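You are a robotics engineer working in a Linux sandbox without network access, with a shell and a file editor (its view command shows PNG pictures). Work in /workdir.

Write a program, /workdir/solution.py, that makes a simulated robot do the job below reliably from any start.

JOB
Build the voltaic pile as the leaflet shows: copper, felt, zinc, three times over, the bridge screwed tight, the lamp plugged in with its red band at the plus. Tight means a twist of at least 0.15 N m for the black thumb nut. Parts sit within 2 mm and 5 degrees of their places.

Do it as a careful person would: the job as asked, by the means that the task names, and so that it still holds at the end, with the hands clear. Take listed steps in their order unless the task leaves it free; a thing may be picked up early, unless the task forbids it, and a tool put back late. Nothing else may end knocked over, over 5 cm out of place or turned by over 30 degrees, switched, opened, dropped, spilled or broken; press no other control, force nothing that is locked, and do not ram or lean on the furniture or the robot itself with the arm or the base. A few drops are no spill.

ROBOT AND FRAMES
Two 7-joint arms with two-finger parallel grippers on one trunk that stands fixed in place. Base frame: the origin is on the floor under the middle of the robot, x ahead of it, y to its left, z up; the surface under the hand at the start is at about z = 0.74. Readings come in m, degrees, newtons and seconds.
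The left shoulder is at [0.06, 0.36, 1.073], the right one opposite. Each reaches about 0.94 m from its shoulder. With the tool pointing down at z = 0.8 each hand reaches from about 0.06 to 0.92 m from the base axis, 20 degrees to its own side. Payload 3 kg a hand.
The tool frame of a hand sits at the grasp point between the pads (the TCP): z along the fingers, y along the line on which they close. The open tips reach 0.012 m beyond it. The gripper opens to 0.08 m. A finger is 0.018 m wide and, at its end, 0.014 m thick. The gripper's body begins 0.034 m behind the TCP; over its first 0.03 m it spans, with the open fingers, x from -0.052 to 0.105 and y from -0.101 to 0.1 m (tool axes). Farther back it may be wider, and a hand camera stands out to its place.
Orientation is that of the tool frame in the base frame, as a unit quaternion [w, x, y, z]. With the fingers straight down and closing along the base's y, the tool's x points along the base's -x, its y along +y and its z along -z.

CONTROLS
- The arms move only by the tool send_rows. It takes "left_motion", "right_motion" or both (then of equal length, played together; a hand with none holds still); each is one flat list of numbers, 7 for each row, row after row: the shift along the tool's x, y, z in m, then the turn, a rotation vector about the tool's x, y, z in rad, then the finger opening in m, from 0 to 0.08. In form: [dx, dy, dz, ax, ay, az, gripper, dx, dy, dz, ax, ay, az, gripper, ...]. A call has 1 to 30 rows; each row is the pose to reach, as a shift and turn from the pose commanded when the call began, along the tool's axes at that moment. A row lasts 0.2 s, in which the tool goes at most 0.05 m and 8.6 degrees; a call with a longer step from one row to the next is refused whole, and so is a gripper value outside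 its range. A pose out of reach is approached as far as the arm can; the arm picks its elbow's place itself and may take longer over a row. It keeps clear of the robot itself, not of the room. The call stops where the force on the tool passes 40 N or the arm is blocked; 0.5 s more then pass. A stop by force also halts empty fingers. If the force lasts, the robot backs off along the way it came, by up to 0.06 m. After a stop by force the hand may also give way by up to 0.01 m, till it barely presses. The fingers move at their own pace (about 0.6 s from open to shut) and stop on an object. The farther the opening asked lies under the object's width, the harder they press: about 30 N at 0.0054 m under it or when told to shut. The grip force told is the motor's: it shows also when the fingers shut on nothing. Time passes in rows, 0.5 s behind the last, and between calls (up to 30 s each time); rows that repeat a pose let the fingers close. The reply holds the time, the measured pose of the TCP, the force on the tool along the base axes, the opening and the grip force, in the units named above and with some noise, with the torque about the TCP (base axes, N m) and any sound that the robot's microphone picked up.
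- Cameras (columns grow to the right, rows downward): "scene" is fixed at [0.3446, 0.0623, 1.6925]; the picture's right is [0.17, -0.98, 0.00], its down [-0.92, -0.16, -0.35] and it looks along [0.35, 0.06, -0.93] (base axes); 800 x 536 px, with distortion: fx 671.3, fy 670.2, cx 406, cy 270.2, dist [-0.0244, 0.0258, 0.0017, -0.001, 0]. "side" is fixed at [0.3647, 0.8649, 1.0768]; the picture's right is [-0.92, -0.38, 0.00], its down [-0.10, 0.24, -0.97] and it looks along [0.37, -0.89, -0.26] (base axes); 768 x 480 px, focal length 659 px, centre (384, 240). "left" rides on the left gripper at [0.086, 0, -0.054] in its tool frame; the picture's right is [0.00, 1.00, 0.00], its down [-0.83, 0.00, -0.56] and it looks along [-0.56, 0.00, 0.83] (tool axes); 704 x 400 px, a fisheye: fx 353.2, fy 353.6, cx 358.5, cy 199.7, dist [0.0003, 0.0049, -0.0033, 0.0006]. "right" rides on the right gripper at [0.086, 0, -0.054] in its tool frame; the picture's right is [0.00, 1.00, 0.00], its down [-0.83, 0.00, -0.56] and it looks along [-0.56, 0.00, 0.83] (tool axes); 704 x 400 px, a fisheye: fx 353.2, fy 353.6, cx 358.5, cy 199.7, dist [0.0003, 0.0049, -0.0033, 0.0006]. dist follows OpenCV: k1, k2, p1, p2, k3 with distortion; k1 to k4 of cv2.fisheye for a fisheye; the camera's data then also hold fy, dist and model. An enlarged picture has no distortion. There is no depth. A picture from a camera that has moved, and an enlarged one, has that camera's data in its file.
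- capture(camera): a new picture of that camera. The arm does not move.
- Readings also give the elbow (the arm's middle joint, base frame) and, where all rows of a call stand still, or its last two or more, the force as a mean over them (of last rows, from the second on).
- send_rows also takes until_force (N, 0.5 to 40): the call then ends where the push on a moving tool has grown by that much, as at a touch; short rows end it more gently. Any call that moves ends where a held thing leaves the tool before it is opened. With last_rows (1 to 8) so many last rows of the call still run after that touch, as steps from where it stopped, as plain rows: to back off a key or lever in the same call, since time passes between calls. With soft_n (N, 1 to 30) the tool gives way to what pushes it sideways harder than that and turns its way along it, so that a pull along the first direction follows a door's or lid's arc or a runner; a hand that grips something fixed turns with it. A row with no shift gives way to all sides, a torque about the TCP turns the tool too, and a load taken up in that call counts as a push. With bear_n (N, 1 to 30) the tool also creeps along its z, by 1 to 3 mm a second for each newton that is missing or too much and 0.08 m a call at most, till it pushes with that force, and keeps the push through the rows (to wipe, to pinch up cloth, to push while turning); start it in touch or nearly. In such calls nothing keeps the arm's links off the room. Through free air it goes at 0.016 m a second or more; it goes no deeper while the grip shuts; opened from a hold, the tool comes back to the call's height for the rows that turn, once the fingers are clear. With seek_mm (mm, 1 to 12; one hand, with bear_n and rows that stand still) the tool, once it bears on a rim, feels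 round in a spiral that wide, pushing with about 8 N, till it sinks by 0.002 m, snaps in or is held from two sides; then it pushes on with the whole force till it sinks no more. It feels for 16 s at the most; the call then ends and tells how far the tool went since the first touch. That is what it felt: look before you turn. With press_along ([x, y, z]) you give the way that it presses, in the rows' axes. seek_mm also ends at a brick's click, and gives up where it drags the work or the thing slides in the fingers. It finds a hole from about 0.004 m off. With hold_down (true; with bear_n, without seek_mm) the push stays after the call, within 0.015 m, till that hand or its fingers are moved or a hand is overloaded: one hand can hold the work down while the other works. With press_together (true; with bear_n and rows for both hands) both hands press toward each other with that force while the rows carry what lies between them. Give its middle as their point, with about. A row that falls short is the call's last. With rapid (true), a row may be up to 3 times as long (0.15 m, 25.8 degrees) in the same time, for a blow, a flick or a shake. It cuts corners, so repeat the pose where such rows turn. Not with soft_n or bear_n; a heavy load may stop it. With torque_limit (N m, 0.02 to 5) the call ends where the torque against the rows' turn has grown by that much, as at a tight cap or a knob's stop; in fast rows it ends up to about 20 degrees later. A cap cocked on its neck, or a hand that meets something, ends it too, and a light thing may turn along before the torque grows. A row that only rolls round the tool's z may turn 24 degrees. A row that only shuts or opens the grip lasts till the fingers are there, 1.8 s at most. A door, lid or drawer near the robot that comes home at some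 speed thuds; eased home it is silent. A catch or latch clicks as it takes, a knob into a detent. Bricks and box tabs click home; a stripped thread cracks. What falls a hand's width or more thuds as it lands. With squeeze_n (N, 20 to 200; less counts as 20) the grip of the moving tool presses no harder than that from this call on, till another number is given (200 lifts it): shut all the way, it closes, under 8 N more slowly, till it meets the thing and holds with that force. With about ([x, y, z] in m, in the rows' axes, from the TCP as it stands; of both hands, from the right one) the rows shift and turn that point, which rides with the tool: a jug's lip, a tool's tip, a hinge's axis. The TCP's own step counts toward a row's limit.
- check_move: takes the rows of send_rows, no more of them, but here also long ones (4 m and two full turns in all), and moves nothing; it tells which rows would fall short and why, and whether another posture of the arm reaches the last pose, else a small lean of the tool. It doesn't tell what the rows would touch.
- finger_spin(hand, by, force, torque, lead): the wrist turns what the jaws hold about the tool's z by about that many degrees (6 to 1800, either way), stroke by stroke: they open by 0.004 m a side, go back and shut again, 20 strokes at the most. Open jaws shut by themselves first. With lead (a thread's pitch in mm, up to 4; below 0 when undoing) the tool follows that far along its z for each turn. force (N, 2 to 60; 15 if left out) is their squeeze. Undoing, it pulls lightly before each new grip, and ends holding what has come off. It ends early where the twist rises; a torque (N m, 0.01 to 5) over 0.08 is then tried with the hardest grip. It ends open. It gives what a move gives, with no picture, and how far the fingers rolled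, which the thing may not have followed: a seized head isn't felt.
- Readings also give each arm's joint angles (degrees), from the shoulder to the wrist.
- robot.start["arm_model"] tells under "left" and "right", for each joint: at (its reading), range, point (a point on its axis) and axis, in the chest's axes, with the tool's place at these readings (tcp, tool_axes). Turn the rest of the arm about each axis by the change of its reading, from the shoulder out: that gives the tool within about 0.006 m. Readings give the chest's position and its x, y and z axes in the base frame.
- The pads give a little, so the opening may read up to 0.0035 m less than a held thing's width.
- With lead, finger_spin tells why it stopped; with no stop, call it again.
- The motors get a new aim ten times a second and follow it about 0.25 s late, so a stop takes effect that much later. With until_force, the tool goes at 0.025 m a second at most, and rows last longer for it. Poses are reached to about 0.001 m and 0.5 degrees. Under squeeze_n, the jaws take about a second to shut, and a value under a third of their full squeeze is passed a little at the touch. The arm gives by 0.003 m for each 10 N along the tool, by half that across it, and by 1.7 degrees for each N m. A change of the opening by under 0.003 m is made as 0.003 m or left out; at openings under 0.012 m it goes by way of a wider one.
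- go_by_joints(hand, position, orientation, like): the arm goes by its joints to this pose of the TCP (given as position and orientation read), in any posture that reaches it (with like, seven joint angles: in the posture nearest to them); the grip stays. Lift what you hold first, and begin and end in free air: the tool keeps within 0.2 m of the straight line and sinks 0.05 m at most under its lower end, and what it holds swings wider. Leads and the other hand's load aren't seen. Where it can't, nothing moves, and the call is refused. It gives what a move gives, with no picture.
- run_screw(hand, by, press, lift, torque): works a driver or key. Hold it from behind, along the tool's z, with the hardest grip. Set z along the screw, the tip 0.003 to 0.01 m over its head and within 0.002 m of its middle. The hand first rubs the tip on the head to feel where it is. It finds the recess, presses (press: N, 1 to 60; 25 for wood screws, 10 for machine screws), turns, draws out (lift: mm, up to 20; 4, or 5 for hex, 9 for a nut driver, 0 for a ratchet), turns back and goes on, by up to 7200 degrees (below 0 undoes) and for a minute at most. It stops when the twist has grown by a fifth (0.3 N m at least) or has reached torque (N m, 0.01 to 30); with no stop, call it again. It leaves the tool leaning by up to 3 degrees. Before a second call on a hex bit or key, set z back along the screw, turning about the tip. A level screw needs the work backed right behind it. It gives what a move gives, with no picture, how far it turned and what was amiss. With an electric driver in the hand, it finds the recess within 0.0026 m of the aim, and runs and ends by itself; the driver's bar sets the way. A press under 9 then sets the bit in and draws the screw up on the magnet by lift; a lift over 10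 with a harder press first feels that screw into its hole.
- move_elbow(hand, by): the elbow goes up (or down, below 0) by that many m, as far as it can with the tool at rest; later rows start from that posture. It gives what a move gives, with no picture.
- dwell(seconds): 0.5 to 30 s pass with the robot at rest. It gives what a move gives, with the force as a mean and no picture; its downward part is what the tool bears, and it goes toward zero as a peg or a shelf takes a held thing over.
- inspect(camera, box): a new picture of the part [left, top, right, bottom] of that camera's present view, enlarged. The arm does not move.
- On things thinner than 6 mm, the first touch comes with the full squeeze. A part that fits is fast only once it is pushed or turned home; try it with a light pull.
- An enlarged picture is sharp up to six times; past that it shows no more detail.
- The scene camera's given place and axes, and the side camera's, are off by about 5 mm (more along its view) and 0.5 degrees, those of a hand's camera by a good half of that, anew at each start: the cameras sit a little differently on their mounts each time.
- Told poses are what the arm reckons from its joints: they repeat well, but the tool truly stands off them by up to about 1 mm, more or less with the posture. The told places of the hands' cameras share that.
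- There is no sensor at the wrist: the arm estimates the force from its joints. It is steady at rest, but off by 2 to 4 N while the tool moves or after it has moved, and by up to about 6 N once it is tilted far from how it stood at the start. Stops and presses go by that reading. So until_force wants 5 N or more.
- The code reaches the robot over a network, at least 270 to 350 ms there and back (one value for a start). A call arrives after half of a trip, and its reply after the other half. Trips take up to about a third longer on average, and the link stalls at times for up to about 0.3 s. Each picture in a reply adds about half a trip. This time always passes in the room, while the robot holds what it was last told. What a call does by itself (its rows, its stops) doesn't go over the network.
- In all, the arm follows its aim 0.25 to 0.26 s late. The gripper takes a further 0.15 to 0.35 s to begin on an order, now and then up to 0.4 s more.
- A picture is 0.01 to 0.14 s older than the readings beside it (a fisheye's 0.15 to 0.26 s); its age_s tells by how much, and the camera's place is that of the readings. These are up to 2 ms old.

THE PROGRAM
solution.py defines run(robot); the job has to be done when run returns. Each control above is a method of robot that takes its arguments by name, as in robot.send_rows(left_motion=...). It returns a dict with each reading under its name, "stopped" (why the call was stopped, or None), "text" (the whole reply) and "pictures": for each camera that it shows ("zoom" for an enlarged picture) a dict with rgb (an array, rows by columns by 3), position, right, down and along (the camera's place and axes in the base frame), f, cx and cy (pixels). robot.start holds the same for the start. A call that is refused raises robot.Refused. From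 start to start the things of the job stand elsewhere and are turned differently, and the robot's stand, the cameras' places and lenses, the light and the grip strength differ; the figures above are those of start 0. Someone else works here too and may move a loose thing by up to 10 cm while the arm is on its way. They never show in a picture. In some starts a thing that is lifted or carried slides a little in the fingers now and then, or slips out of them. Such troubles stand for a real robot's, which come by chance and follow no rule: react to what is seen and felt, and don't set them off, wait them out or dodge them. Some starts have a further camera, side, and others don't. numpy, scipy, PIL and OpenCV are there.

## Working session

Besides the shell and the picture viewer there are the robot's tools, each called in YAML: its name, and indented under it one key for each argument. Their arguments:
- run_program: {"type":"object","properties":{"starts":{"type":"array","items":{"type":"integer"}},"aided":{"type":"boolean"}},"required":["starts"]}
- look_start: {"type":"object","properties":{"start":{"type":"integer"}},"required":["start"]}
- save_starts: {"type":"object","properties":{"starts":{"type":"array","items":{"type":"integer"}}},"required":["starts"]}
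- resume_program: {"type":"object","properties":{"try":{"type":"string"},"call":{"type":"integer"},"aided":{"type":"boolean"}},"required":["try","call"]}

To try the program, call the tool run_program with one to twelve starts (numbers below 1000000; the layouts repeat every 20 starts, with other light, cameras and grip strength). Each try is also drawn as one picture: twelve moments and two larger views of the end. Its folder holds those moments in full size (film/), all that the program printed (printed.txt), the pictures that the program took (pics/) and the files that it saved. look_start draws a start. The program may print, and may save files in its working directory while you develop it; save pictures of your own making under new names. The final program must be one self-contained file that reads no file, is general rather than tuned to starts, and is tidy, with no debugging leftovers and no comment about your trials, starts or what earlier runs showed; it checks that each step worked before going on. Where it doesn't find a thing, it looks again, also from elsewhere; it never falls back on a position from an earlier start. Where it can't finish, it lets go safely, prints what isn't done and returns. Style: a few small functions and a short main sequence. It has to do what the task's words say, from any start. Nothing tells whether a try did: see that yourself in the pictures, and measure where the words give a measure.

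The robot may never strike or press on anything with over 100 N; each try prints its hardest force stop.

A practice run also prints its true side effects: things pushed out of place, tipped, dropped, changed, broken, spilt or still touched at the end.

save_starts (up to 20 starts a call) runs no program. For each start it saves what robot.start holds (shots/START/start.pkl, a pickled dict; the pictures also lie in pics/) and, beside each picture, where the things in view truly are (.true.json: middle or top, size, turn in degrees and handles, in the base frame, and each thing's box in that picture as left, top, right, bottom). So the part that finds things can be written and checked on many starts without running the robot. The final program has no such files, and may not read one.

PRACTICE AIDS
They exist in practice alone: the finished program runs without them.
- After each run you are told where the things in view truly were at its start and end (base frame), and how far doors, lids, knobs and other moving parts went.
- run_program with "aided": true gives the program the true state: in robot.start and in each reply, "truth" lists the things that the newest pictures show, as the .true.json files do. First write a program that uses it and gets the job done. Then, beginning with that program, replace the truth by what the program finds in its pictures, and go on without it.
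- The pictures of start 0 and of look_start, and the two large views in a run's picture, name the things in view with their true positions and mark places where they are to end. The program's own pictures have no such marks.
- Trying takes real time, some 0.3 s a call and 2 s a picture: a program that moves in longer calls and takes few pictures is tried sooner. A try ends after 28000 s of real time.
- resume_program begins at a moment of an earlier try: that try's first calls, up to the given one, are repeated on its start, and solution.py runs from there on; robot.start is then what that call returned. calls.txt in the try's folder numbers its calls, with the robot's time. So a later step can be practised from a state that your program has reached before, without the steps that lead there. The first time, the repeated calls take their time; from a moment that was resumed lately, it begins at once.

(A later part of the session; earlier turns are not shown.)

```bash
cd /workdir; sed -n 1,330p solution.py
```

```text
"""Builds the voltaic pile: nine discs, the bridge, two thumb nuts and the lamp plug.

Everything is found with the hand cameras, by fitting small models of the parts to the pictures.
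Poses are 4 x 4 matrices in metres; the models are written in millimetres.
"""
from collections import Counter
from contextlib import suppress
from dataclasses import dataclass, field, replace
from itertools import product

import cv2
import numpy as np
from scipy.ndimage import maximum_filter
from scipy.optimize import least_squares
from scipy.spatial.transform import Rotation

MM = 0.001
TABLE = 0.74
TWIST = 0.25       # N m for the nuts, well over the 0.15 asked for
X, Y, Z = np.eye(3)
inv = np.linalg.inv


class Mishap(Exception):
    """A step didn't go as planned."""


# ---------------------------------------------------------------- poses

def pose(position=(0, 0, 0), rotation=np.eye(3)):
    T = np.eye(4)
    T[:3, :3], T[:3, 3] = rotation, position
    return T


def shift(x=0, y=0, z=0):
    """A shift in millimetres."""
    return pose(np.array([x, y, z]) * MM)


def turn(axis, degrees):
    return pose(rotation=Rotation.from_euler(axis, degrees, degrees=True).as_matrix())


def nudge(T, steps, axes=np.eye(3)):
    """T shifted (mm) and turned (degrees) about its own origin; steps holds six numbers or rows of six."""
    steps = np.asarray(steps, float)
    out = np.tile(T, steps.shape[:-1] + (1, 1))
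    out[..., :3, 3] += steps[..., :3] @ axes.T * MM
    out[..., :3, :3] = Rotation.from_rotvec(steps[..., 3:] @ axes.T, degrees=True).as_matrix() @ T[:3, :3]
    return out


def difference(A, B):
    """The nudge that takes pose A to pose B."""
    return np.r_[(B[:3, 3] - A[:3, 3]) / MM, Rotation.from_matrix(B[:3, :3] @ A[:3, :3].T).as_rotvec(degrees=True)]


def carry(T, points):
    """Points moved by a pose, or by each of a stack of poses."""
    return points @ np.swapaxes(T[..., :3, :3], -1, -2) + T[..., None, :3, 3]


def unit(v):
    return v / (np.linalg.norm(v, axis=-1, keepdims=True) + 1e-12)


def angle(a, b):
    return np.degrees(np.arccos(np.clip(np.sum(a * b, -1), -1, 1)))


def gap(A, B):
    """How far two poses differ, in mm and in degrees."""
    return np.linalg.norm(difference(A, B).reshape(2, 3), axis=1)


def apart(A, B):
    """The level distance between two poses, in mm."""
    return np.hypot(*(A[:2, 3] - B[:2, 3])) / MM


def heading(T):
    """The turn about the vertical, told by the pose's y axis."""
    return np.degrees(np.arctan2(-T[..., 0, 1], T[..., 1, 1]))


def levelled(T, within=180):
    """T with its steepest axis set upright, if that takes less than so many degrees."""
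    axis = T[:3, np.argmax(abs(T[2, :3]))]
    axis = axis * np.sign(axis[2])
    return nudge(T, [0, 0, 0, *unit(np.cross(axis, Z)) * angle(axis, Z)]) if angle(axis, Z) < within else T


# ---------------------------------------------------------------- models of the things
# An edge row: point, tangent, a normal that must face the camera, one that must face away,
# the colour by which the inside differs (zero: any), and an outward offset for rounded edges.
# A paint row: point, normal, area and colour class.

ANY, LIGHTER, REDDER = np.zeros(3), np.ones(3) / 1.7, np.array([0.8, -0.4, -0.4])
GREY, DARK, BLACK, PALE, BLUE, COPPER, BRASS, RED = range(8)
FACES = (X, -X, Y, -Y, Z, -Z)

POST_X, STUD_X, SOCKET_X = -62, 12, 78   # along the stand, whose origin is the middle of its top
PLATE_TOP, POST_TOP = 4.5, 59
ON_POST = 9.5                            # so far down the post a disc is safe to let go
STAND_TOP, BOARD_TOP, PEG_TOP, HOLDER_TOP = 20, 8, 16.5, 25.5   # over the table
PIN, PITCH, THREAD = 14, 1.25, 8.5       # the plug's pins' length; the nuts' pitch and way down


def line(a, b, colour=ANY, radius=0, front=ANY, back=ANY, step=1.5):
    a, b = np.array(a, float), np.array(b, float)
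    n = max(2, int(np.linalg.norm(b - a) / step))
    points = a + (b - a) * (np.arange(n)[:, None] + 0.5) / n
    return np.hstack([points * MM, np.tile([*unit(b - a), *front, *back, *colour, radius * MM], (n, 1))])


def rod(a, b, radius, colour=ANY, step=1.5, front=ANY, back=ANY):
    return np.vstack([line(*ends, colour, radius, front, back, step) for ends in ((a, b), (b, a))])


def ring(centre, radius, colour=ANY, n=32, side=None, round_by=0, face=ANY):
    """A level circle; side may limit it to its "near" or "far" half. If it bounds a face, the whole circle
    shows while that face is well in view, or the near half while it isn't."""
    a = np.arange(n) * 2 * np.pi / n
    out = np.column_stack([np.cos(a), np.sin(a), 0 * a])
    slant = 0.4 * out * face.any()
    front, back = {"near": (out, face - slant), "far": (0 * out, out), None: (slant + face, slant - face)}[side]
    tangent = np.cross(face if face.any() else Z, out)
    return np.hstack([(centre + radius * out) * MM, tangent, front, back, np.tile([*colour, round_by * MM], (n, 1))])


def rectangle(x, y, z, colour=ANY, step=2, far_side=False):
    corners = np.array([(-x, -y, z), (x, -y, z), (x, y, z), (-x, y, z), (-x, -y, z)])
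    return np.vstack([line(a, b, colour, back=np.cross(unit(b - a), Z) * far_side, step=step)
                      for a, b in zip(corners, corners[1:])])


def outline(middle, half, corner):
    """The edges of a box with rounded corners, each one visible where it is part of the outline."""
    edges = []
    for front, back in product(FACES, FACES):
        if np.cross(front, back).any():
            centre = middle + (front + back) * np.subtract(half, corner)
            reach = np.cross(front, back) * np.subtract(half, 1.5)
            edges.append(line(centre - reach, centre + reach, ANY, corner, front, back))
    return np.vstack(edges)


def wire(corners, colour):
    points = np.array([(x, y, 0.6) for x, y in corners])
    return np.vstack([rod(a + 3 * unit(b - a), b - 3 * unit(b - a), 0.7, colour, 2.5)
                      for a, b in zip(points, points[1:])])


def patch(centre, u, v, colour, step=4.0, weight=1):
    """A painted rectangle with the half sides u and v; it faces along u x v."""
    nu, nv = (max(1, round(2 * np.linalg.norm(side) / step)) for side in (u, v))
    normal = np.cross(u, v)
    return np.array([[*(centre + ((2 * i + 1) / nu - 1) * u + ((2 * j + 1) / nv - 1) * v) * MM, *unit(normal),
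                      weight * 4 * np.linalg.norm(normal) / (nu * nv), colour]
                     for i in range(nu) for j in range(nv)])


def round_patch(centre, inner, outer, colour, weight=1, up=1):
    rows = patch(np.array(centre, float), outer * X, up * outer * Y, colour, outer / 5, weight)
    radius = np.linalg.norm(rows[:, :3] / MM - centre, axis=1)
    return rows[(radius > inner) & (radius < outer)]


def block(x, y, z=0):
    return np.array(list(product((-x, x), (-y, y), (0, z)))) * MM


def drum(radius, z=0):
    return np.array([(radius * np.cos(a), radius * np.sin(a), h) for a in np.arange(0, 6.2, 0.3) for h in (0, z)]) * MM


def area(radius):
    return np.vstack([drum(r) for r in range(0, radius + 1, 10)])


@dataclass
class Model:
    edges: np.ndarray
    paint: np.ndarray
    half: tuple                 # half the size of its body, mm
    spots: dict                 # the colour classes to look for, each with half the width of its spot
    levels: tuple               # heights over the table at which it may rest, the likeliest first
    symmetry: int = 360         # it is the same after a turn by so many degrees
    rests: tuple = (np.eye(4),)
    middle: np.ndarray = field(default_factory=lambda: np.zeros(3))

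    def centre(self, T):
        return T[:3, :3] @ self.middle * MM + T[:3, 3]

    def body(self):
        x, y, z = self.half
        return (drum(x, 2 * z) if self.symmetry == 1 else block(x, y, 2 * z)) + (self.middle - z * Z) * MM

    def level(self, T):
        """How high its body's lowest point is over the table, in mm."""
        return (carry(T, self.body())[:, 2].min() - TABLE) / MM

    def turnings(self, rest, step):
        """The turns about the vertical in which it looks different when it rests that way."""
        return range(0, self.symmetry if abs(rest[2, 2]) > 0.5 else 360, step)

    def turned_like(self, T, other):
        """Of the poses that look the same as T, the one that is nearest to the other."""
        return T @ turn("z", self.symmetry * round(heading(inv(T) @ other) / self.symmetry))

    def squashed(self, width):
        """A soft thing as it looks between jaws that are so far apart."""
        edges = self.edges.copy()
        edges[:, 1] *= width / (2 * self.half[1])
        return replace(self, edges=edges)


def disc_model(colour, thickness, bulge):
    """A washer whose rim is rounded by bulge."""
    rim, foot = (thickness - 0.5) * Z, ring(0.5 * Z, 21.5, n=64, side="near", round_by=0.45)
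    foot[:, 8] = -0.35     # from steeply above it merges with the rim
    edges = np.vstack([ring(rim, 21.5, n=64, side="far", round_by=bulge), foot, ring(thickness * Z, 4.53),
                       ring(thickness * Z, 21.5, n=16, side="near"), ring(rim, 22, n=16, side="near")])
    return Model(edges, round_patch(thickness * Z, 5, 22, colour), (22, 22, thickness / 2), {colour: 21},
                 (PEG_TOP, 0, BOARD_TOP, STAND_TOP), 1, middle=thickness / 2 * Z)


def nut_model():
    """A knurled head on a narrow collar."""
    collar = ring(0 * Z, 7.3, n=24, side="near", face=-Z)
    collar[:, 8] = -1     # from above the head hides it
    edges = [collar, ring(0 * Z, 7.3, face=-Z), rod(5 * Z, 13.4 * Z, 12.9, step=0.8)]
    paint = [patch(12 * out + 9 * Z, 4.7 * np.cross(Z, out), 4.5 * Z, DARK)
             for out in (turn("z", a)[:3, 0] for a in range(0, 360, 45))]
    for up, head, bore in ((1, 14 * Z, 14 * Z), (-1, 4.4 * Z, 0 * Z)):
        edges += [ring(head, 12, n=48, face=up * Z), ring(head, 12.7, n=24, side="near", face=up * Z),
                  ring(bore, 4.35, -LIGHTER, 40, face=up * Z)]
        paint += [round_patch(head, 4.5, 12, GREY, up=up), round_patch(bore, 0, 3.8, BLACK, up=up)]
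    rests = (np.eye(4), shift(z=14) @ turn("y", 180), shift(-9, 0, 12.5) @ turn("y", 90))
    return Model(np.vstack(edges), np.vstack(paint), (12.5, 12.5, 7), {GREY: 13, BLACK: 4},
                 (BOARD_TOP, 0, STAND_TOP), 1, rests, 7 * Z)


def bridge_model():
    """A flat strip with a hole near each end."""
    edges = np.vstack([outline(2 * Z, (50.85, 10.9, 2), 0.5), rectangle(50.6, 10.8, 3.8, step=4),
                       ring((-36.9, 0, 4), 4.7), ring((36.9, 0, 4), 4.7)])
    paint = patch(4 * Z, 51 * X, 11 * Y, BRASS)
    paint = paint[np.hypot(abs(paint[:, 0]) - 37 * MM, paint[:, 1]) > 5 * MM]
    return Model(edges, paint, (51, 11, 2), {BRASS: 25}, (PEG_TOP, 0, BOARD_TOP, STAND_TOP), 180, middle=2 * Z)


def plug_model():
    """The origin lies between the roots of the pins, z points to the lamp and y to the red band."""
    def banded(rows):
        return (rows[:, 1] > 10.9 * MM) & (rows[:, 2] > 8.3 * MM)

    half, middle = np.array([10.45, 18, 11]), 11 * Z
    body, band = outline(middle, half, 1.15), outline(middle, half, 0.4)
    edges = [body[~banded(body)], band[banded(band)], rod(24.5 * Z, 29 * Z, 4, REDDER, 1),
             line((-9, 10.9, 22), (9, 10.9, 22), REDDER, front=Z), line((9, 18, 8.3), (-9, 18, 8.3), REDDER, front=Y)]
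    for s in (1, -1):
        edges += [rod((0, y, -6), (0, y, -12), 2, ANY, 0.7, s * X - 1.3 * Z, -s * X) for y in (-9.5, 9.5)]
        edges += [line(*[(10.45 * s, 10.9, 21), (10.45 * s, 10.9, 9.5)][::s], REDDER, front=s * X, step=1),
                  line(*[(10.45 * s, 11.5, 8.3), (10.45 * s, 17, 8.3)][::s], REDDER, front=s * X, step=1)]
    paint = np.vstack([patch(middle + face * half, np.roll(face, 1) * half, np.cross(face, np.roll(face, 1)) * half,
                             PALE, 4.5) for face in FACES])
    paint[banded(paint), 6:] = paint[banded(paint), 6:] * [2, 0] + [0, RED]
    lamp = [patch(28 * Z + 3 * out, 3 * np.cross(Z, out), 4 * Z, RED, weight=2) for out in FACES[:4]]
    lying = [shift(-11 * s, 0, 10.45) @ turn("y", 90 * s) for s in (1, -1)]
    lying += [shift(0, 11 * s, 18) @ turn("x", 90 * s) for s in (1, -1)]
    return Model(np.vstack(edges), np.vstack([paint, *lamp]), tuple(half), {RED: 6},
                 (0, BOARD_TOP, STAND_TOP, HOLDER_TOP), 360, (shift(z=HOLDER_TOP), *lying), middle)


def stand_model():
    """Its two wires, far rim, post, sockets, plus sign and lettering."""
    edges = [wire([(-61.1, 18.3), (-55.6, 45), (50, 45), (70.2, 15.7)], REDDER),
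             wire([(21.9, -9), (40.1, -30), (60, -28), (70.4, -15.6)], LIGHTER),
             rectangle(109.65, 59.7, -2.5, -LIGHTER, 6, far_side=True),
             rod((POST_X, 0, 25), (POST_X, 0, 52), 4, step=2)]
    edges += [ring((SOCKET_X, y, 0), 3.17, LIGHTER, 16) for y in (-9.5, 9.5)]
    edges += [rod((77.65, 34.5, 0) + 3 * arm, (77.65, 34.5, 0) + 8 * arm, 2, REDDER) for arm in (X, Y, -X, -Y)]
    edges += [rod((x, -45.5, 0), (x, -51.5, 0), 0.85, LIGHTER) for x in (-36.4, -28.5, -16.7, -2.6, 4.8, 7.8, 14.4)]
    edges += [rod((a, y, 0), (b, y, 0), 0.7, LIGHTER) for a, b, y in (
        (-35, -31.5, -51.5), (-31.5, -25.5, -45), (9, 12.5, -51.5), (15.5, 19.5, -51.5), (15.5, 19.5, -45))]
    top = patch(0 * Z, 110 * X, 60 * Y, DARK, 10)
    paint = [top[np.hypot(top[:, 0] - POST_X * MM, top[:, 1]) > 18 * MM],
             patch(np.array([78, 34.5, 0]), 2 * X, 8 * Y, RED, weight=10),
             patch(np.array([78, 34.5, 0]), 8 * X, 2 * Y, RED, weight=10),
             round_patch((POST_X, 0, PLATE_TOP), 5, 17, BRASS, 2)]
    return Model(np.vstack(edges), np.vstack(paint), (110, 60, 10), {DARK: 70}, (0,), rests=(shift(z=STAND_TOP),),
                 middle=-10 * Z)


def holder_model():
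    """The wooden block that takes the plug's pins; the origin is the middle of its top."""
    edges = np.vstack([rectangle(14.9, 21.9, 0)] + [ring((0, y, 0), 3.27, -LIGHTER) for y in (-9.5, 9.5)])
    return Model(edges, None, (15, 22, 9), None, (BOARD_TOP,), 180, middle=-9 * Z)


MODELS = {"copper": disc_model(COPPER, 4, 0.28), "felt": disc_model(BLUE, 6, 0.45), "zinc": disc_model(PALE, 4, 0.28),
          "bridge": bridge_model(), "nut": nut_model(), "plug": plug_model(),
          "stand": stand_model(), "holder": holder_model()}


def solids(kind):
    """A part as sets of points that span its convex pieces."""
    return [MODELS[kind].body()] + [block(2, 11.5, -PIN), drum(4, 33)] * (kind == "plug")


# ---------------------------------------------------------------- seeing

FLAT = np.array([3, 3, 0.1, 0.05, 0.05, 5])     # how far a guess may be off, in mm and degrees, for a thing lying flat
LEANING = np.array([4, 4, 4, 14, 14, 6])        # and for one that leans


def tones(rgb):
    """Lightness, redness and yellowness."""
    q = np.log(np.maximum(rgb, 0) + 6)
    return q.mean(-1), q[..., 0] - q[..., 1], (q[..., 0] + q[..., 1]) / 2 - q[..., 2]


def ramp(value, low, high):
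    return np.clip((value - low) / (high - low), 0, 1)


def colour_classes(rgb, wood):
    """How much each pixel looks like each colour class, judged against the table's tint."""
```

run_program:
  starts: [180,181,182,183,184,185,186,187,188,189]

```text
start 180: the program ran to its end; ended at 1180 s after 365 calls; force stops 1, the hardest at 40 N; side effects: none; picture: runs/056_start180/film.png
truly, at the start (base frame, m): pile stand middle [0.664, 0.131, 0.78], turned 117.0 degrees; copper disc middle [0.813, 0.395, 0.759], turned -87.0 degrees; felt disc middle [0.669, 0.388, 0.76], turned -87.0 degrees; zinc disc middle [0.663, -0.072, 0.759], turned -90.0 degrees; copper disc middle [0.672, 0.312, 0.759], turned -87.0 degrees; felt disc middle [0.807, -0.072, 0.76], turned -90.0 degrees; zinc disc middle [0.744, 0.315, 0.759], turned -87.0 degrees; copper disc middle [0.735, -0.072, 0.759], turned -90.0 degrees; felt disc middle [0.816, 0.319, 0.76], turned -87.0 degrees; zinc disc middle [0.741, 0.391, 0.759], turned -87.0 degrees; brass bridge middle [0.785, -0.14, 0.759], turned 0.0 degrees; black thumb nut middle [0.778, -0.191, 0.755], turned 160.0 degrees; black thumb nut middle [0.695, -0.187, 0.755], turned -34.0 degrees; lamp plug middle [0.599, -0.166, 0.75], turned 176.0 degrees; fittings board middle [0.735, -0.125, 0.753], turned -90.0 degrees; disc board middle [0.742, 0.353, 0.75], turned -87.0 degrees
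truly, at the end (base frame, m): pile stand middle [0.663, 0.13, 0.78], turned 117.0 degrees; copper disc middle [0.691, 0.075, 0.781], turned -116.0 degrees; felt disc middle [0.691, 0.075, 0.786], turned -101.0 degrees; zinc disc middle [0.692, 0.075, 0.804], turned -78.0 degrees; copper disc middle [0.691, 0.075, 0.767], turned -103.0 degrees; felt disc middle [0.692, 0.075, 0.799], turned -43.0 degrees; zinc disc middle [0.691, 0.074, 0.777], turned -101.0 degrees; copper disc middle [0.691, 0.074, 0.795], turned -65.0 degrees; felt disc middle [0.691, 0.075, 0.772], turned -102.0 degrees; zinc disc middle [0.692, 0.074, 0.791], turned -103.0 degrees; brass bridge middle [0.675, 0.107, 0.809], turned 117.0 degrees; black thumb nut middle [0.692, 0.074, 0.818], turned -118.0 degrees; black thumb nut middle [0.658, 0.14, 0.818], turned 114.0 degrees; lamp plug middle [0.628, 0.199, 0.771], turned 117.0 degrees
The pile is built.

start 181: the program ran to its end; ended at 4068 s after 1417 calls; force stops 0; side effects: none; picture: runs/056_start181/film.png
truly, at the start (base frame, m): pile stand middle [0.568, 0.141, 0.78], turned -29.0 degrees; copper disc middle [0.696, 0.384, 0.759], turned -91.0 degrees; felt disc middle [0.552, 0.388, 0.76], turned -91.0 degrees; zinc disc middle [0.562, -0.077, 0.759], turned -89.0 degrees; copper disc middle [0.55, 0.312, 0.759], turned -91.0 degrees; felt disc middle [0.706, -0.074, 0.76], turned -89.0 degrees; zinc disc middle [0.622, 0.31, 0.759], turned -91.0 degrees; copper disc middle [0.634, -0.075, 0.759], turned -89.0 degrees; felt disc middle [0.694, 0.308, 0.76], turned -91.0 degrees; zinc disc middle [0.624, 0.386, 0.759], turned -91.0 degrees; brass bridge middle [0.686, -0.142, 0.759], turned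 1.0 degrees; black thumb nut middle [0.689, -0.185, 0.755], turned 144.0 degrees; black thumb nut middle [0.611, -0.195, 0.755], turned 13.0 degrees; lamp plug middle [0.467, -0.128, 0.75], turned -96.0 degrees; disc board middle [0.623, 0.348, 0.75], turned -91.0 degrees; fittings board middle [0.635, -0.128, 0.753], turned -89.0 degrees
truly, at the end (base frame, m): pile stand middle [0.568, 0.141, 0.78], turned -29.0 degrees; copper disc middle [0.514, 0.172, 0.795], turned -130.0 degrees; felt disc middle [0.514, 0.172, 0.786], turned -119.0 degrees; zinc disc middle [0.514, 0.172, 0.777], turned -71.0 degrees; copper disc middle [0.514, 0.172, 0.781], turned -114.0 degrees; felt disc middle [0.514, 0.172, 0.8], turned -40.0 degrees; zinc disc middle [0.514, 0.171, 0.791], turned -121.0 degrees; copper disc middle [0.514, 0.171, 0.767], turned -68.0 degrees; felt disc middle [0.514, 0.171, 0.772], turned -115.0 degrees; zinc disc middle [0.514, 0.172, 0.805], turned -80.0 degrees; brass bridge middle [0.689, -0.062, 0.759], turned 71.0 degrees; black thumb nut middle [0.689, -0.185, 0.755], turned 144.0 degrees; black thumb nut middle [0.611, -0.195, 0.755], turned 13.0 degrees; lamp plug middle [0.467, -0.128, 0.75], turned -96.0 degrees; disc board middle [0.623, 0.348, 0.75], turned -91.0 degrees; orange t-shirt middle [0.589, 0.697, 0.771], its own corners (two of the hem, then the upper outer ends) [[0.621, 0.708, 0.749], [0.595, 0.715, 0.741], [0.531, 0.783, 0.741], [0.616, 0.597, 0.742]], the middle of its top edge [0.545, 0.68, 0.742], 21% lying open
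Step 9: the part slipped out of the fingers.
Step 10: the part slipped out of the fingers.
Step 10: the part slipped out of the fingers.
Step 10: no bridge is to be seen.
Step 10: no bridge is to be seen.
Step 10: no bridge is to be seen.
Step 10: no bridge is to be seen.
Step 10: no bridge is to be seen.
Step 10: no bridge is to be seen.
Step 10: no bridge is to be seen.
Step 10: no bridge is to be seen.
Step 10: no bridge is to be seen.
Step 10: no bridge is to be seen.
Step 10: no bridge is to be seen.
Step 10: no bridge is to be seen.
Giving up: the bridge wouldn't go on.
Not done: bridge, nut, nut, plug.

start 182: the program ran to its end; ended at 1101 s after 348 calls; force stops 0; side effects: none; picture: runs/056_start182/film.png
truly, at the start (base frame, m): pile stand middle [0.668, -0.012, 0.78], turned -105.0 degrees; copper disc middle [0.767, 0.249, 0.759], turned -93.0 degrees; felt disc middle [0.624, 0.256, 0.76], turned -93.0 degrees; zinc disc middle [0.613, -0.222, 0.759], turned -90.0 degrees; copper disc middle [0.62, 0.18, 0.759], turned -93.0 degrees; felt disc middle [0.757, -0.222, 0.76], turned -90.0 degrees; zinc disc middle [0.692, 0.176, 0.759], turned -93.0 degrees; copper disc middle [0.685, -0.222, 0.759], turned -90.0 degrees; felt disc middle [0.764, 0.173, 0.76], turned -93.0 degrees; zinc disc middle [0.695, 0.252, 0.759], turned -93.0 degrees; brass bridge middle [0.735, -0.29, 0.759], turned 0.0 degrees; black thumb nut middle [0.75, -0.344, 0.755], turned -90.0 degrees; black thumb nut middle [0.688, -0.352, 0.755], turned -152.0 degrees; lamp plug middle [0.535, -0.289, 0.75], turned -23.0 degrees; fittings board middle [0.685, -0.275, 0.753], turned -90.0 degrees; disc board middle [0.694, 0.214, 0.75], turned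 -93.0 degrees
truly, at the end (base frame, m): pile stand middle [0.668, -0.012, 0.78], turned -105.0 degrees; copper disc middle [0.685, 0.048, 0.795], turned -134.0 degrees; felt disc middle [0.684, 0.047, 0.786], turned -107.0 degrees; zinc disc middle [0.684, 0.047, 0.777], turned -70.0 degrees; copper disc middle [0.684, 0.047, 0.767], turned -103.0 degrees; felt disc middle [0.684, 0.047, 0.772], turned -74.0 degrees; zinc disc middle [0.684, 0.048, 0.791], turned -102.0 degrees; copper disc middle [0.684, 0.047, 0.781], turned -69.0 degrees; felt disc middle [0.684, 0.047, 0.8], turned -127.0 degrees; zinc disc middle [0.684, 0.047, 0.805], turned -120.0 degrees; brass bridge middle [0.674, 0.012, 0.809], turned 75.0 degrees; black thumb nut middle [0.684, 0.047, 0.818], turned 16.0 degrees; black thumb nut middle [0.664, -0.024, 0.818], turned 9.0 degrees; lamp plug middle [0.647, -0.088, 0.771], turned -105.0 degrees; orange t-shirt middle [0.639, 0.547, 0.771], its own corners (two of the hem, then the upper outer ends) [[0.671, 0.558, 0.749], [0.645, 0.565, 0.741], [0.581, 0.633, 0.741], [0.666, 0.447, 0.742]], the middle of its top edge [0.595, 0.53, 0.742], 21% lying open; fittings board middle [0.685, -0.275, 0.753], turned -90.0 degrees
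The pile is built.

start 183: the program ran to its end; ended at 1162 s after 371 calls; force stops 0; side effects: none; picture: runs/056_start183/film.png
truly, at the start (base frame, m): pile stand middle [0.658, 0.083, 0.78], turned 71.0 degrees; copper disc middle [0.752, 0.356, 0.759], turned -92.0 degrees; felt disc middle [0.608, 0.359, 0.76], turned -92.0 degrees; zinc disc middle [0.622, -0.127, 0.759], turned -86.0 degrees; copper disc middle [0.606, 0.283, 0.759], turned -92.0 degrees; felt disc middle [0.765, -0.117, 0.76], turned -86.0 degrees; zinc disc middle [0.678, 0.282, 0.759], turned -92.0 degrees; copper disc middle [0.693, -0.122, 0.759], turned -86.0 degrees; felt disc middle [0.75, 0.28, 0.76], turned -92.0 degrees; zinc disc middle [0.68, 0.358, 0.759], turned -92.0 degrees; brass bridge middle [0.748, -0.187, 0.759], turned 4.0 degrees; black thumb nut middle [0.767, -0.239, 0.755], turned -86.0 degrees; black thumb nut middle [0.649, -0.254, 0.755], turned 70.0 degrees; lamp plug middle [0.532, -0.215, 0.75], turned 119.0 degrees; disc board middle [0.679, 0.32, 0.75], turned -92.0 degrees; fittings board middle [0.697, -0.175, 0.753], turned -86.0 degrees
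truly, at the end (base frame, m): pile stand middle [0.658, 0.083, 0.78], turned 71.0 degrees; copper disc middle [0.637, 0.025, 0.78], turned -120.0 degrees; felt disc middle [0.637, 0.024, 0.799], turned -134.0 degrees; zinc disc middle [0.637, 0.024, 0.79], turned -72.0 degrees; copper disc middle [0.637, 0.025, 0.767], turned -122.0 degrees; felt disc middle [0.637, 0.024, 0.785], turned -60.0 degrees; zinc disc middle [0.637, 0.025, 0.777], turned -116.0 degrees; copper disc middle [0.638, 0.024, 0.794], turned -73.0 degrees; felt disc middle [0.637, 0.025, 0.772], turned -120.0 degrees; zinc disc middle [0.637, 0.024, 0.804], turned -118.0 degrees; brass bridge middle [0.649, 0.059, 0.809], turned 71.0 degrees; black thumb nut middle [0.637, 0.024, 0.817], turned -57.0 degrees; black thumb nut middle [0.662, 0.094, 0.818], turned -155.0 degrees; lamp plug middle [0.684, 0.156, 0.771], turned 71.0 degrees; orange t-shirt middle [0.639, 0.647, 0.771], its own corners (two of the hem, then the upper outer ends) [[0.671, 0.658, 0.749], [0.645, 0.665, 0.741], [0.581, 0.733, 0.741], [0.666, 0.547, 0.742]], the middle of its top edge [0.595, 0.63, 0.742], 21% lying open; disc board middle [0.679, 0.32, 0.75], turned -92.0 degrees
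The pile is built.

start 184: the program ran to its end; ended at 1317 s after 440 calls; force stops 0; side effects: none; picture: runs/056_start184/film.png
truly, at the start (base frame, m): pile stand middle [0.633, 0.207, 0.78], turned -3.0 degrees; copper disc middle [0.697, 0.456, 0.759], turned -90.0 degrees; felt disc middle [0.553, 0.456, 0.76], turned -90.0 degrees; zinc disc middle [0.56, -0.025, 0.759], turned -90.0 degrees; copper disc middle [0.554, 0.38, 0.759], turned -90.0 degrees; felt disc middle [0.704, -0.026, 0.76], turned -90.0 degrees; zinc disc middle [0.626, 0.38, 0.759], turned -90.0 degrees; copper disc middle [0.632, -0.025, 0.759], turned -90.0 degrees; felt disc middle [0.698, 0.38, 0.76], turned -90.0 degrees; zinc disc middle [0.625, 0.456, 0.759], turned -90.0 degrees; brass bridge middle [0.681, -0.094, 0.759], turned 0.0 degrees; black thumb nut middle [0.734, -0.143, 0.755], turned 130.0 degrees; black thumb nut middle [0.664, -0.138, 0.755], turned 33.0 degrees; lamp plug middle [0.495, -0.091, 0.75], turned -119.0 degrees; disc board middle [0.626, 0.418, 0.75], turned -90.0 degrees; fittings board middle [0.632, -0.078, 0.753], turned -90.0 degrees
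truly, at the end (base frame, m): pile stand middle [0.633, 0.207, 0.78], turned -3.0 degrees; copper disc middle [0.571, 0.21, 0.794], turned -111.0 degrees; felt disc middle [0.571, 0.21, 0.772], turned -120.0 degrees; zinc disc middle [0.571, 0.21, 0.79], turned -75.0 degrees; copper disc middle [0.571, 0.21, 0.781], turned -107.0 degrees; felt disc middle [0.571, 0.21, 0.799], turned -56.0 degrees; zinc disc middle [0.571, 0.21, 0.804], turned -136.0 degrees; copper disc middle [0.571, 0.21, 0.767], turned -75.0 degrees; felt disc middle [0.572, 0.21, 0.786], turned -113.0 degrees; zinc disc middle [0.571, 0.21, 0.777], turned -119.0 degrees; brass bridge middle [0.607, 0.208, 0.809], turned 177.0 degrees; black thumb nut middle [0.645, 0.206, 0.818], turned -98.0 degrees; black thumb nut middle [0.571, 0.21, 0.817], turned 29.0 degrees; lamp plug middle [0.711, 0.203, 0.771], turned -3.0 degrees; disc board middle [0.625, 0.417, 0.75], turned -90.0 degrees; orange t-shirt middle [0.589, 0.747, 0.771], its own corners (two of the hem, then the upper outer ends) [[0.621, 0.758, 0.749], [0.595, 0.765, 0.741], [0.531, 0.833, 0.741], [0.616, 0.647, 0.742]], the middle of its top edge [0.545, 0.73, 0.742], 21% lying open
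Step 9: the part slipped out of the fingers.
Step 10: the part slipped out of the fingers.
The pile is built.

start 185: the program ran to its end; ended at 1255 s after 417 calls; force stops 0; side effects: none; picture: runs/056_start185/film.png
truly, at the start (base frame, m): pile stand middle [0.6, -0.015, 0.78], turned -20.0 degrees; copper disc middle [0.757, 0.238, 0.759], turned -90.0 degrees; felt disc middle [0.613, 0.238, 0.76], turned -90.0 degrees; zinc disc middle [0.613, -0.222, 0.759], turned -90.0 degrees; copper disc middle [0.613, 0.162, 0.759], turned -90.0 degrees; felt disc middle [0.757, -0.222, 0.76], turned -90.0 degrees; zinc disc middle [0.685, 0.162, 0.759], turned -90.0 degrees; copper disc middle [0.685, -0.222, 0.759], turned -90.0 degrees; felt disc middle [0.757, 0.162, 0.76], turned -90.0 degrees; zinc disc middle [0.685, 0.238, 0.759], turned -90.0 degrees; brass bridge middle [0.735, -0.29, 0.759], turned 0.0 degrees; black thumb nut middle [0.787, -0.35, 0.755], turned -112.0 degrees; black thumb nut middle [0.591, -0.351, 0.755], turned -30.0 degrees; lamp plug middle [0.535, -0.247, 0.75], turned 141.0 degrees; disc board middle [0.685, 0.2, 0.75], turned -90.0 degrees; fittings board middle [0.685, -0.275, 0.753], turned -90.0 degrees
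truly, at the end (base frame, m): pile stand middle [0.599, -0.015, 0.78], turned -20.0 degrees; copper disc middle [0.54, 0.006, 0.795], turned -118.0 degrees; felt disc middle [0.541, 0.006, 0.772], turned -115.0 degrees; zinc disc middle [0.54, 0.006, 0.804], turned -69.0 degrees; copper disc middle [0.541, 0.006, 0.767], turned -101.0 degrees; felt disc middle [0.54, 0.006, 0.786], turned -58.0 degrees; zinc disc middle [0.541, 0.006, 0.777], turned -107.0 degrees; copper disc middle [0.541, 0.006, 0.781], turned -69.0 degrees; felt disc middle [0.541, 0.006, 0.799], turned -127.0 degrees; zinc disc middle [0.541, 0.007, 0.791], turned -117.0 degrees; brass bridge middle [0.576, -0.006, 0.809], turned 160.0 degrees; black thumb nut middle [0.61, -0.019, 0.818], turned 75.0 degrees; black thumb nut middle [0.541, 0.006, 0.818], turned 78.0 degrees; lamp plug middle [0.672, -0.042, 0.771], turned -20.0 degrees; orange t-shirt middle [0.639, 0.547, 0.771], its own corners (two of the hem, then the upper outer ends) [[0.671, 0.558, 0.749], [0.645, 0.565, 0.741], [0.581, 0.633, 0.741], [0.666, 0.447, 0.742]], the middle of its top edge [0.595, 0.53, 0.742], 21% lying open; fittings board middle [0.685, -0.274, 0.753], turned -90.0 degrees
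Step 7: the part slipped out of the fingers.
Step 13: the part slipped out of the fingers.
The pile is built.

start 186: the program ran to its end; ended at 1392 s after 391 calls; force stops 0; side effects: none; picture: runs/056_start186/film.png
truly, at the start (base frame, m): pile stand middle [0.62, 0.088, 0.78], turned 59.0 degrees; copper disc middle [0.742, 0.363, 0.759], turned -93.0 degrees; felt disc middle [0.599, 0.37, 0.76], turned -93.0 degrees; zinc disc middle [0.613, -0.122, 0.759], turned -90.0 degrees; copper disc middle [0.595, 0.294, 0.759], turned -93.0 degrees; felt disc middle [0.757, -0.122, 0.76], turned -90.0 degrees; zinc disc middle [0.667, 0.291, 0.759], turned -93.0 degrees; copper disc middle [0.685, -0.122, 0.759], turned -90.0 degrees; felt disc middle [0.738, 0.287, 0.76], turned -93.0 degrees; zinc disc middle [0.671, 0.366, 0.759], turned -93.0 degrees; brass bridge middle [0.735, -0.19, 0.759], turned 0.0 degrees; black thumb nut middle [0.778, -0.251, 0.755], turned 91.0 degrees; black thumb nut middle [0.675, -0.244, 0.755], turned -90.0 degrees; lamp plug middle [0.535, -0.122, 0.75], turned 162.0 degrees; disc board middle [0.669, 0.328, 0.75], turned -93.0 degrees; fittings board middle [0.685, -0.175, 0.753], turned -90.0 degrees
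truly, at the end (base frame, m): pile stand middle [0.62, 0.088, 0.78], turned 59.0 degrees; copper disc middle [0.587, 0.035, 0.781], turned -128.0 degrees; felt disc middle [0.588, 0.035, 0.786], turned -131.0 degrees; zinc disc middle [0.588, 0.034, 0.804], turned -76.0 degrees; copper disc middle [0.588, 0.035, 0.767], turned -117.0 degrees; felt disc middle [0.588, 0.034, 0.799], turned -42.0 degrees; zinc disc middle [0.588, 0.035, 0.777], turned -120.0 degrees; copper disc middle [0.588, 0.034, 0.795], turned -61.0 degrees; felt disc middle [0.588, 0.034, 0.772], turned -114.0 degrees; zinc disc middle [0.588, 0.034, 0.791], turned -122.0 degrees; brass bridge middle [0.607, 0.065, 0.809], turned 59.0 degrees; black thumb nut middle [0.626, 0.098, 0.818], turned -21.0 degrees; black thumb nut middle [0.588, 0.034, 0.818], turned -29.0 degrees; lamp plug middle [0.66, 0.154, 0.771], turned 59.0 degrees; disc board middle [0.669, 0.328, 0.75], turned -93.0 degrees; orange t-shirt middle [0.639, 0.647, 0.771], its own corners (two of the hem, then the upper outer ends) [[0.671, 0.658, 0.749], [0.645, 0.665, 0.741], [0.581, 0.733, 0.741], [0.666, 0.547, 0.742]], the middle of its top edge [0.595, 0.63, 0.742], 21% lying open
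Step 12: the hand met something on its way to the nut.
The pile is built.

start 187: the program ran to its end; ended at 1128 s after 361 calls; force stops 0; side effects: none; picture: runs/056_start187/film.png
truly, at the start (base frame, m): pile stand middle [0.746, -0.031, 0.78], turned 46.0 degrees; copper disc middle [0.794, 0.27, 0.759], turned -81.0 degrees; felt disc middle [0.652, 0.247, 0.76], turned -81.0 degrees; zinc disc middle [0.675, -0.223, 0.759], turned -94.0 degrees; copper disc middle [0.664, 0.172, 0.759], turned -81.0 degrees; felt disc middle [0.818, -0.233, 0.76], turned -94.0 degrees; zinc disc middle [0.735, 0.184, 0.759], turned -81.0 degrees; copper disc middle [0.746, -0.228, 0.759], turned -94.0 degrees; felt disc middle [0.806, 0.195, 0.76], turned -81.0 degrees; zinc disc middle [0.723, 0.259, 0.759], turned -81.0 degrees; brass bridge middle [0.792, -0.299, 0.759], turned -4.0 degrees; black thumb nut middle [0.778, -0.362, 0.755], turned 174.0 degrees; black thumb nut middle [0.728, -0.349, 0.755], turned -94.0 degrees; lamp plug middle [0.606, -0.344, 0.751], turned 180.0 degrees; disc board middle [0.729, 0.221, 0.75], turned -81.0 degrees; fittings board middle [0.743, -0.281, 0.753], turned -94.0 degrees
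truly, at the end (base frame, m): pile stand middle [0.713, -0.049, 0.78], turned 46.0 degrees; copper disc middle [0.67, -0.093, 0.767], turned -120.0 degrees; felt disc middle [0.67, -0.093, 0.8], turned -123.0 degrees; zinc disc middle [0.67, -0.093, 0.777], turned -92.0 degrees; copper disc middle [0.67, -0.093, 0.781], turned -110.0 degrees; felt disc middle [0.67, -0.093, 0.772], turned -69.0 degrees; zinc disc middle [0.67, -0.093, 0.791], turned -99.0 degrees; copper disc middle [0.67, -0.093, 0.795], turned -69.0 degrees; felt disc middle [0.67, -0.093, 0.786], turned -93.0 degrees; zinc disc middle [0.67, -0.093, 0.805], turned -105.0 degrees; brass bridge middle [0.695, -0.067, 0.809], turned 45.0 degrees; black thumb nut middle [0.67, -0.093, 0.818], turned -78.0 degrees; black thumb nut middle [0.722, -0.04, 0.818], turned 69.0 degrees; lamp plug middle [0.768, 0.007, 0.77], turned 46.0 degrees; orange t-shirt middle [0.689, 0.547, 0.771], its own corners (two of the hem, then the upper outer ends) [[0.721, 0.558, 0.749], [0.695, 0.565, 0.741], [0.631, 0.633, 0.741], [0.716, 0.447, 0.742]], the middle of its top edge [0.645, 0.53, 0.742], 21% lying open
The pile is built.

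start 188: the program ran to its end; ended at 1339 s after 433 calls; force stops 0; side effects: none; picture: runs/056_start188/film.png
truly, at the start (base frame, m): pile stand middle [0.643, 0.107, 0.78], turned -16.0 degrees; copper disc middle [0.687, 0.404, 0.759], turned -78.0 degrees; felt disc middle [0.546, 0.373, 0.76], turned -78.0 degrees; zinc disc middle [0.563, -0.072, 0.759], turned -90.0 degrees; copper disc middle [0.562, 0.299, 0.759], turned -78.0 degrees; felt disc middle [0.707, -0.072, 0.76], turned -90.0 degrees; zinc disc middle [0.632, 0.314, 0.759], turned -78.0 degrees; copper disc middle [0.635, -0.072, 0.759], turned -90.0 degrees; felt disc middle [0.703, 0.329, 0.76], turned -78.0 degrees; zinc disc middle [0.616, 0.389, 0.759], turned -78.0 degrees; brass bridge middle [0.685, -0.14, 0.759], turned 0.0 degrees; black thumb nut middle [0.683, -0.19, 0.755], turned -122.0 degrees; black thumb nut middle [0.625, -0.194, 0.755], turned -90.0 degrees; lamp plug middle [0.497, -0.091, 0.75], turned -159.0 degrees; fittings board middle [0.635, -0.125, 0.753], turned -90.0 degrees; disc board middle [0.624, 0.351, 0.75], turned -78.0 degrees
truly, at the end (base frame, m): pile stand middle [0.642, 0.106, 0.78], turned -16.0 degrees; copper disc middle [0.583, 0.123, 0.78], turned -95.0 degrees; felt disc middle [0.583, 0.124, 0.785], turned -115.0 degrees; zinc disc middle [0.583, 0.124, 0.777], turned -73.0 degrees; copper disc middle [0.583, 0.124, 0.794], turned -110.0 degrees; felt disc middle [0.582, 0.124, 0.799], turned -39.0 degrees; zinc disc middle [0.583, 0.124, 0.79], turned -110.0 degrees; copper disc middle [0.583, 0.124, 0.767], turned -66.0 degrees; felt disc middle [0.583, 0.124, 0.772], turned -103.0 degrees; zinc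 disc middle [0.582, 0.124, 0.804], turned -116.0 degrees; brass bridge middle [0.618, 0.113, 0.809], turned 164.0 degrees; black thumb nut middle [0.653, 0.103, 0.818], turned 96.0 degrees; black thumb nut middle [0.582, 0.124, 0.817], turned -78.0 degrees; lamp plug middle [0.717, 0.085, 0.771], turned -16.0 degrees; disc board middle [0.624, 0.351, 0.75], turned -78.0 degrees; orange t-shirt middle [0.589, 0.697, 0.771], its own corners (two of the hem, then the upper outer ends) [[0.621, 0.708, 0.749], [0.595, 0.715, 0.741], [0.531, 0.783, 0.741], [0.616, 0.597, 0.742]], the middle of its top edge [0.545, 0.68, 0.742], 21% lying open
Step 4: the part slipped out of the fingers.
Step 12: the part slipped out of the fingers.
Step 12: the fingers didn't close well on the nut.
Step 12: the part slipped out of the fingers.
The pile is built.

start 189: the program ran to its end; ended at 1303 s after 431 calls; force stops 0; side effects: none; picture: runs/056_start189/film.png
truly, at the start (base frame, m): pile stand middle [0.738, 0.151, 0.78], turned 144.0 degrees; copper disc middle [0.807, 0.463, 0.759], turned -87.0 degrees; felt disc middle [0.664, 0.455, 0.76], turned -87.0 degrees; zinc disc middle [0.663, -0.022, 0.759], turned -90.0 degrees; copper disc middle [0.668, 0.38, 0.759], turned -87.0 degrees; felt disc middle [0.807, -0.022, 0.76], turned -90.0 degrees; zinc disc middle [0.739, 0.383, 0.759], turned -87.0 degrees; copper disc middle [0.735, -0.022, 0.759], turned -90.0 degrees; felt disc middle [0.811, 0.387, 0.76], turned -87.0 degrees; zinc disc middle [0.735, 0.459, 0.759], turned -87.0 degrees; brass bridge middle [0.785, -0.09, 0.759], turned 0.0 degrees; black thumb nut middle [0.807, -0.129, 0.755], turned 17.0 degrees; black thumb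 nut middle [0.707, -0.111, 0.755], turned 12.0 degrees; lamp plug middle [0.581, -0.066, 0.75], turned -168.0 degrees; fittings board middle [0.735, -0.075, 0.753], turned -90.0 degrees; disc board middle [0.737, 0.421, 0.75], turned -87.0 degrees
truly, at the end (base frame, m): pile stand middle [0.737, 0.151, 0.78], turned 143.0 degrees; copper disc middle [0.787, 0.114, 0.767], turned -117.0 degrees; felt disc middle [0.787, 0.114, 0.786], turned -122.0 degrees; zinc disc middle [0.787, 0.114, 0.804], turned -86.0 degrees; copper disc middle [0.787, 0.114, 0.781], turned -103.0 degrees; felt disc middle [0.787, 0.114, 0.8], turned -126.0 degrees; zinc disc middle [0.788, 0.114, 0.777], turned -111.0 degrees; copper disc middle [0.787, 0.114, 0.795], turned -81.0 degrees; felt disc middle [0.787, 0.114, 0.772], turned -116.0 degrees; zinc disc middle [0.787, 0.114, 0.791], turned -115.0 degrees; brass bridge middle [0.758, 0.136, 0.809], turned 144.0 degrees; black thumb nut middle [0.728, 0.158, 0.818], turned -159.0 degrees; black thumb nut middle [0.787, 0.114, 0.818], turned -162.0 degrees; lamp plug middle [0.675, 0.197, 0.771], turned 143.0 degrees; disc board middle [0.737, 0.421, 0.75], turned -87.0 degrees
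The pile is built.
```

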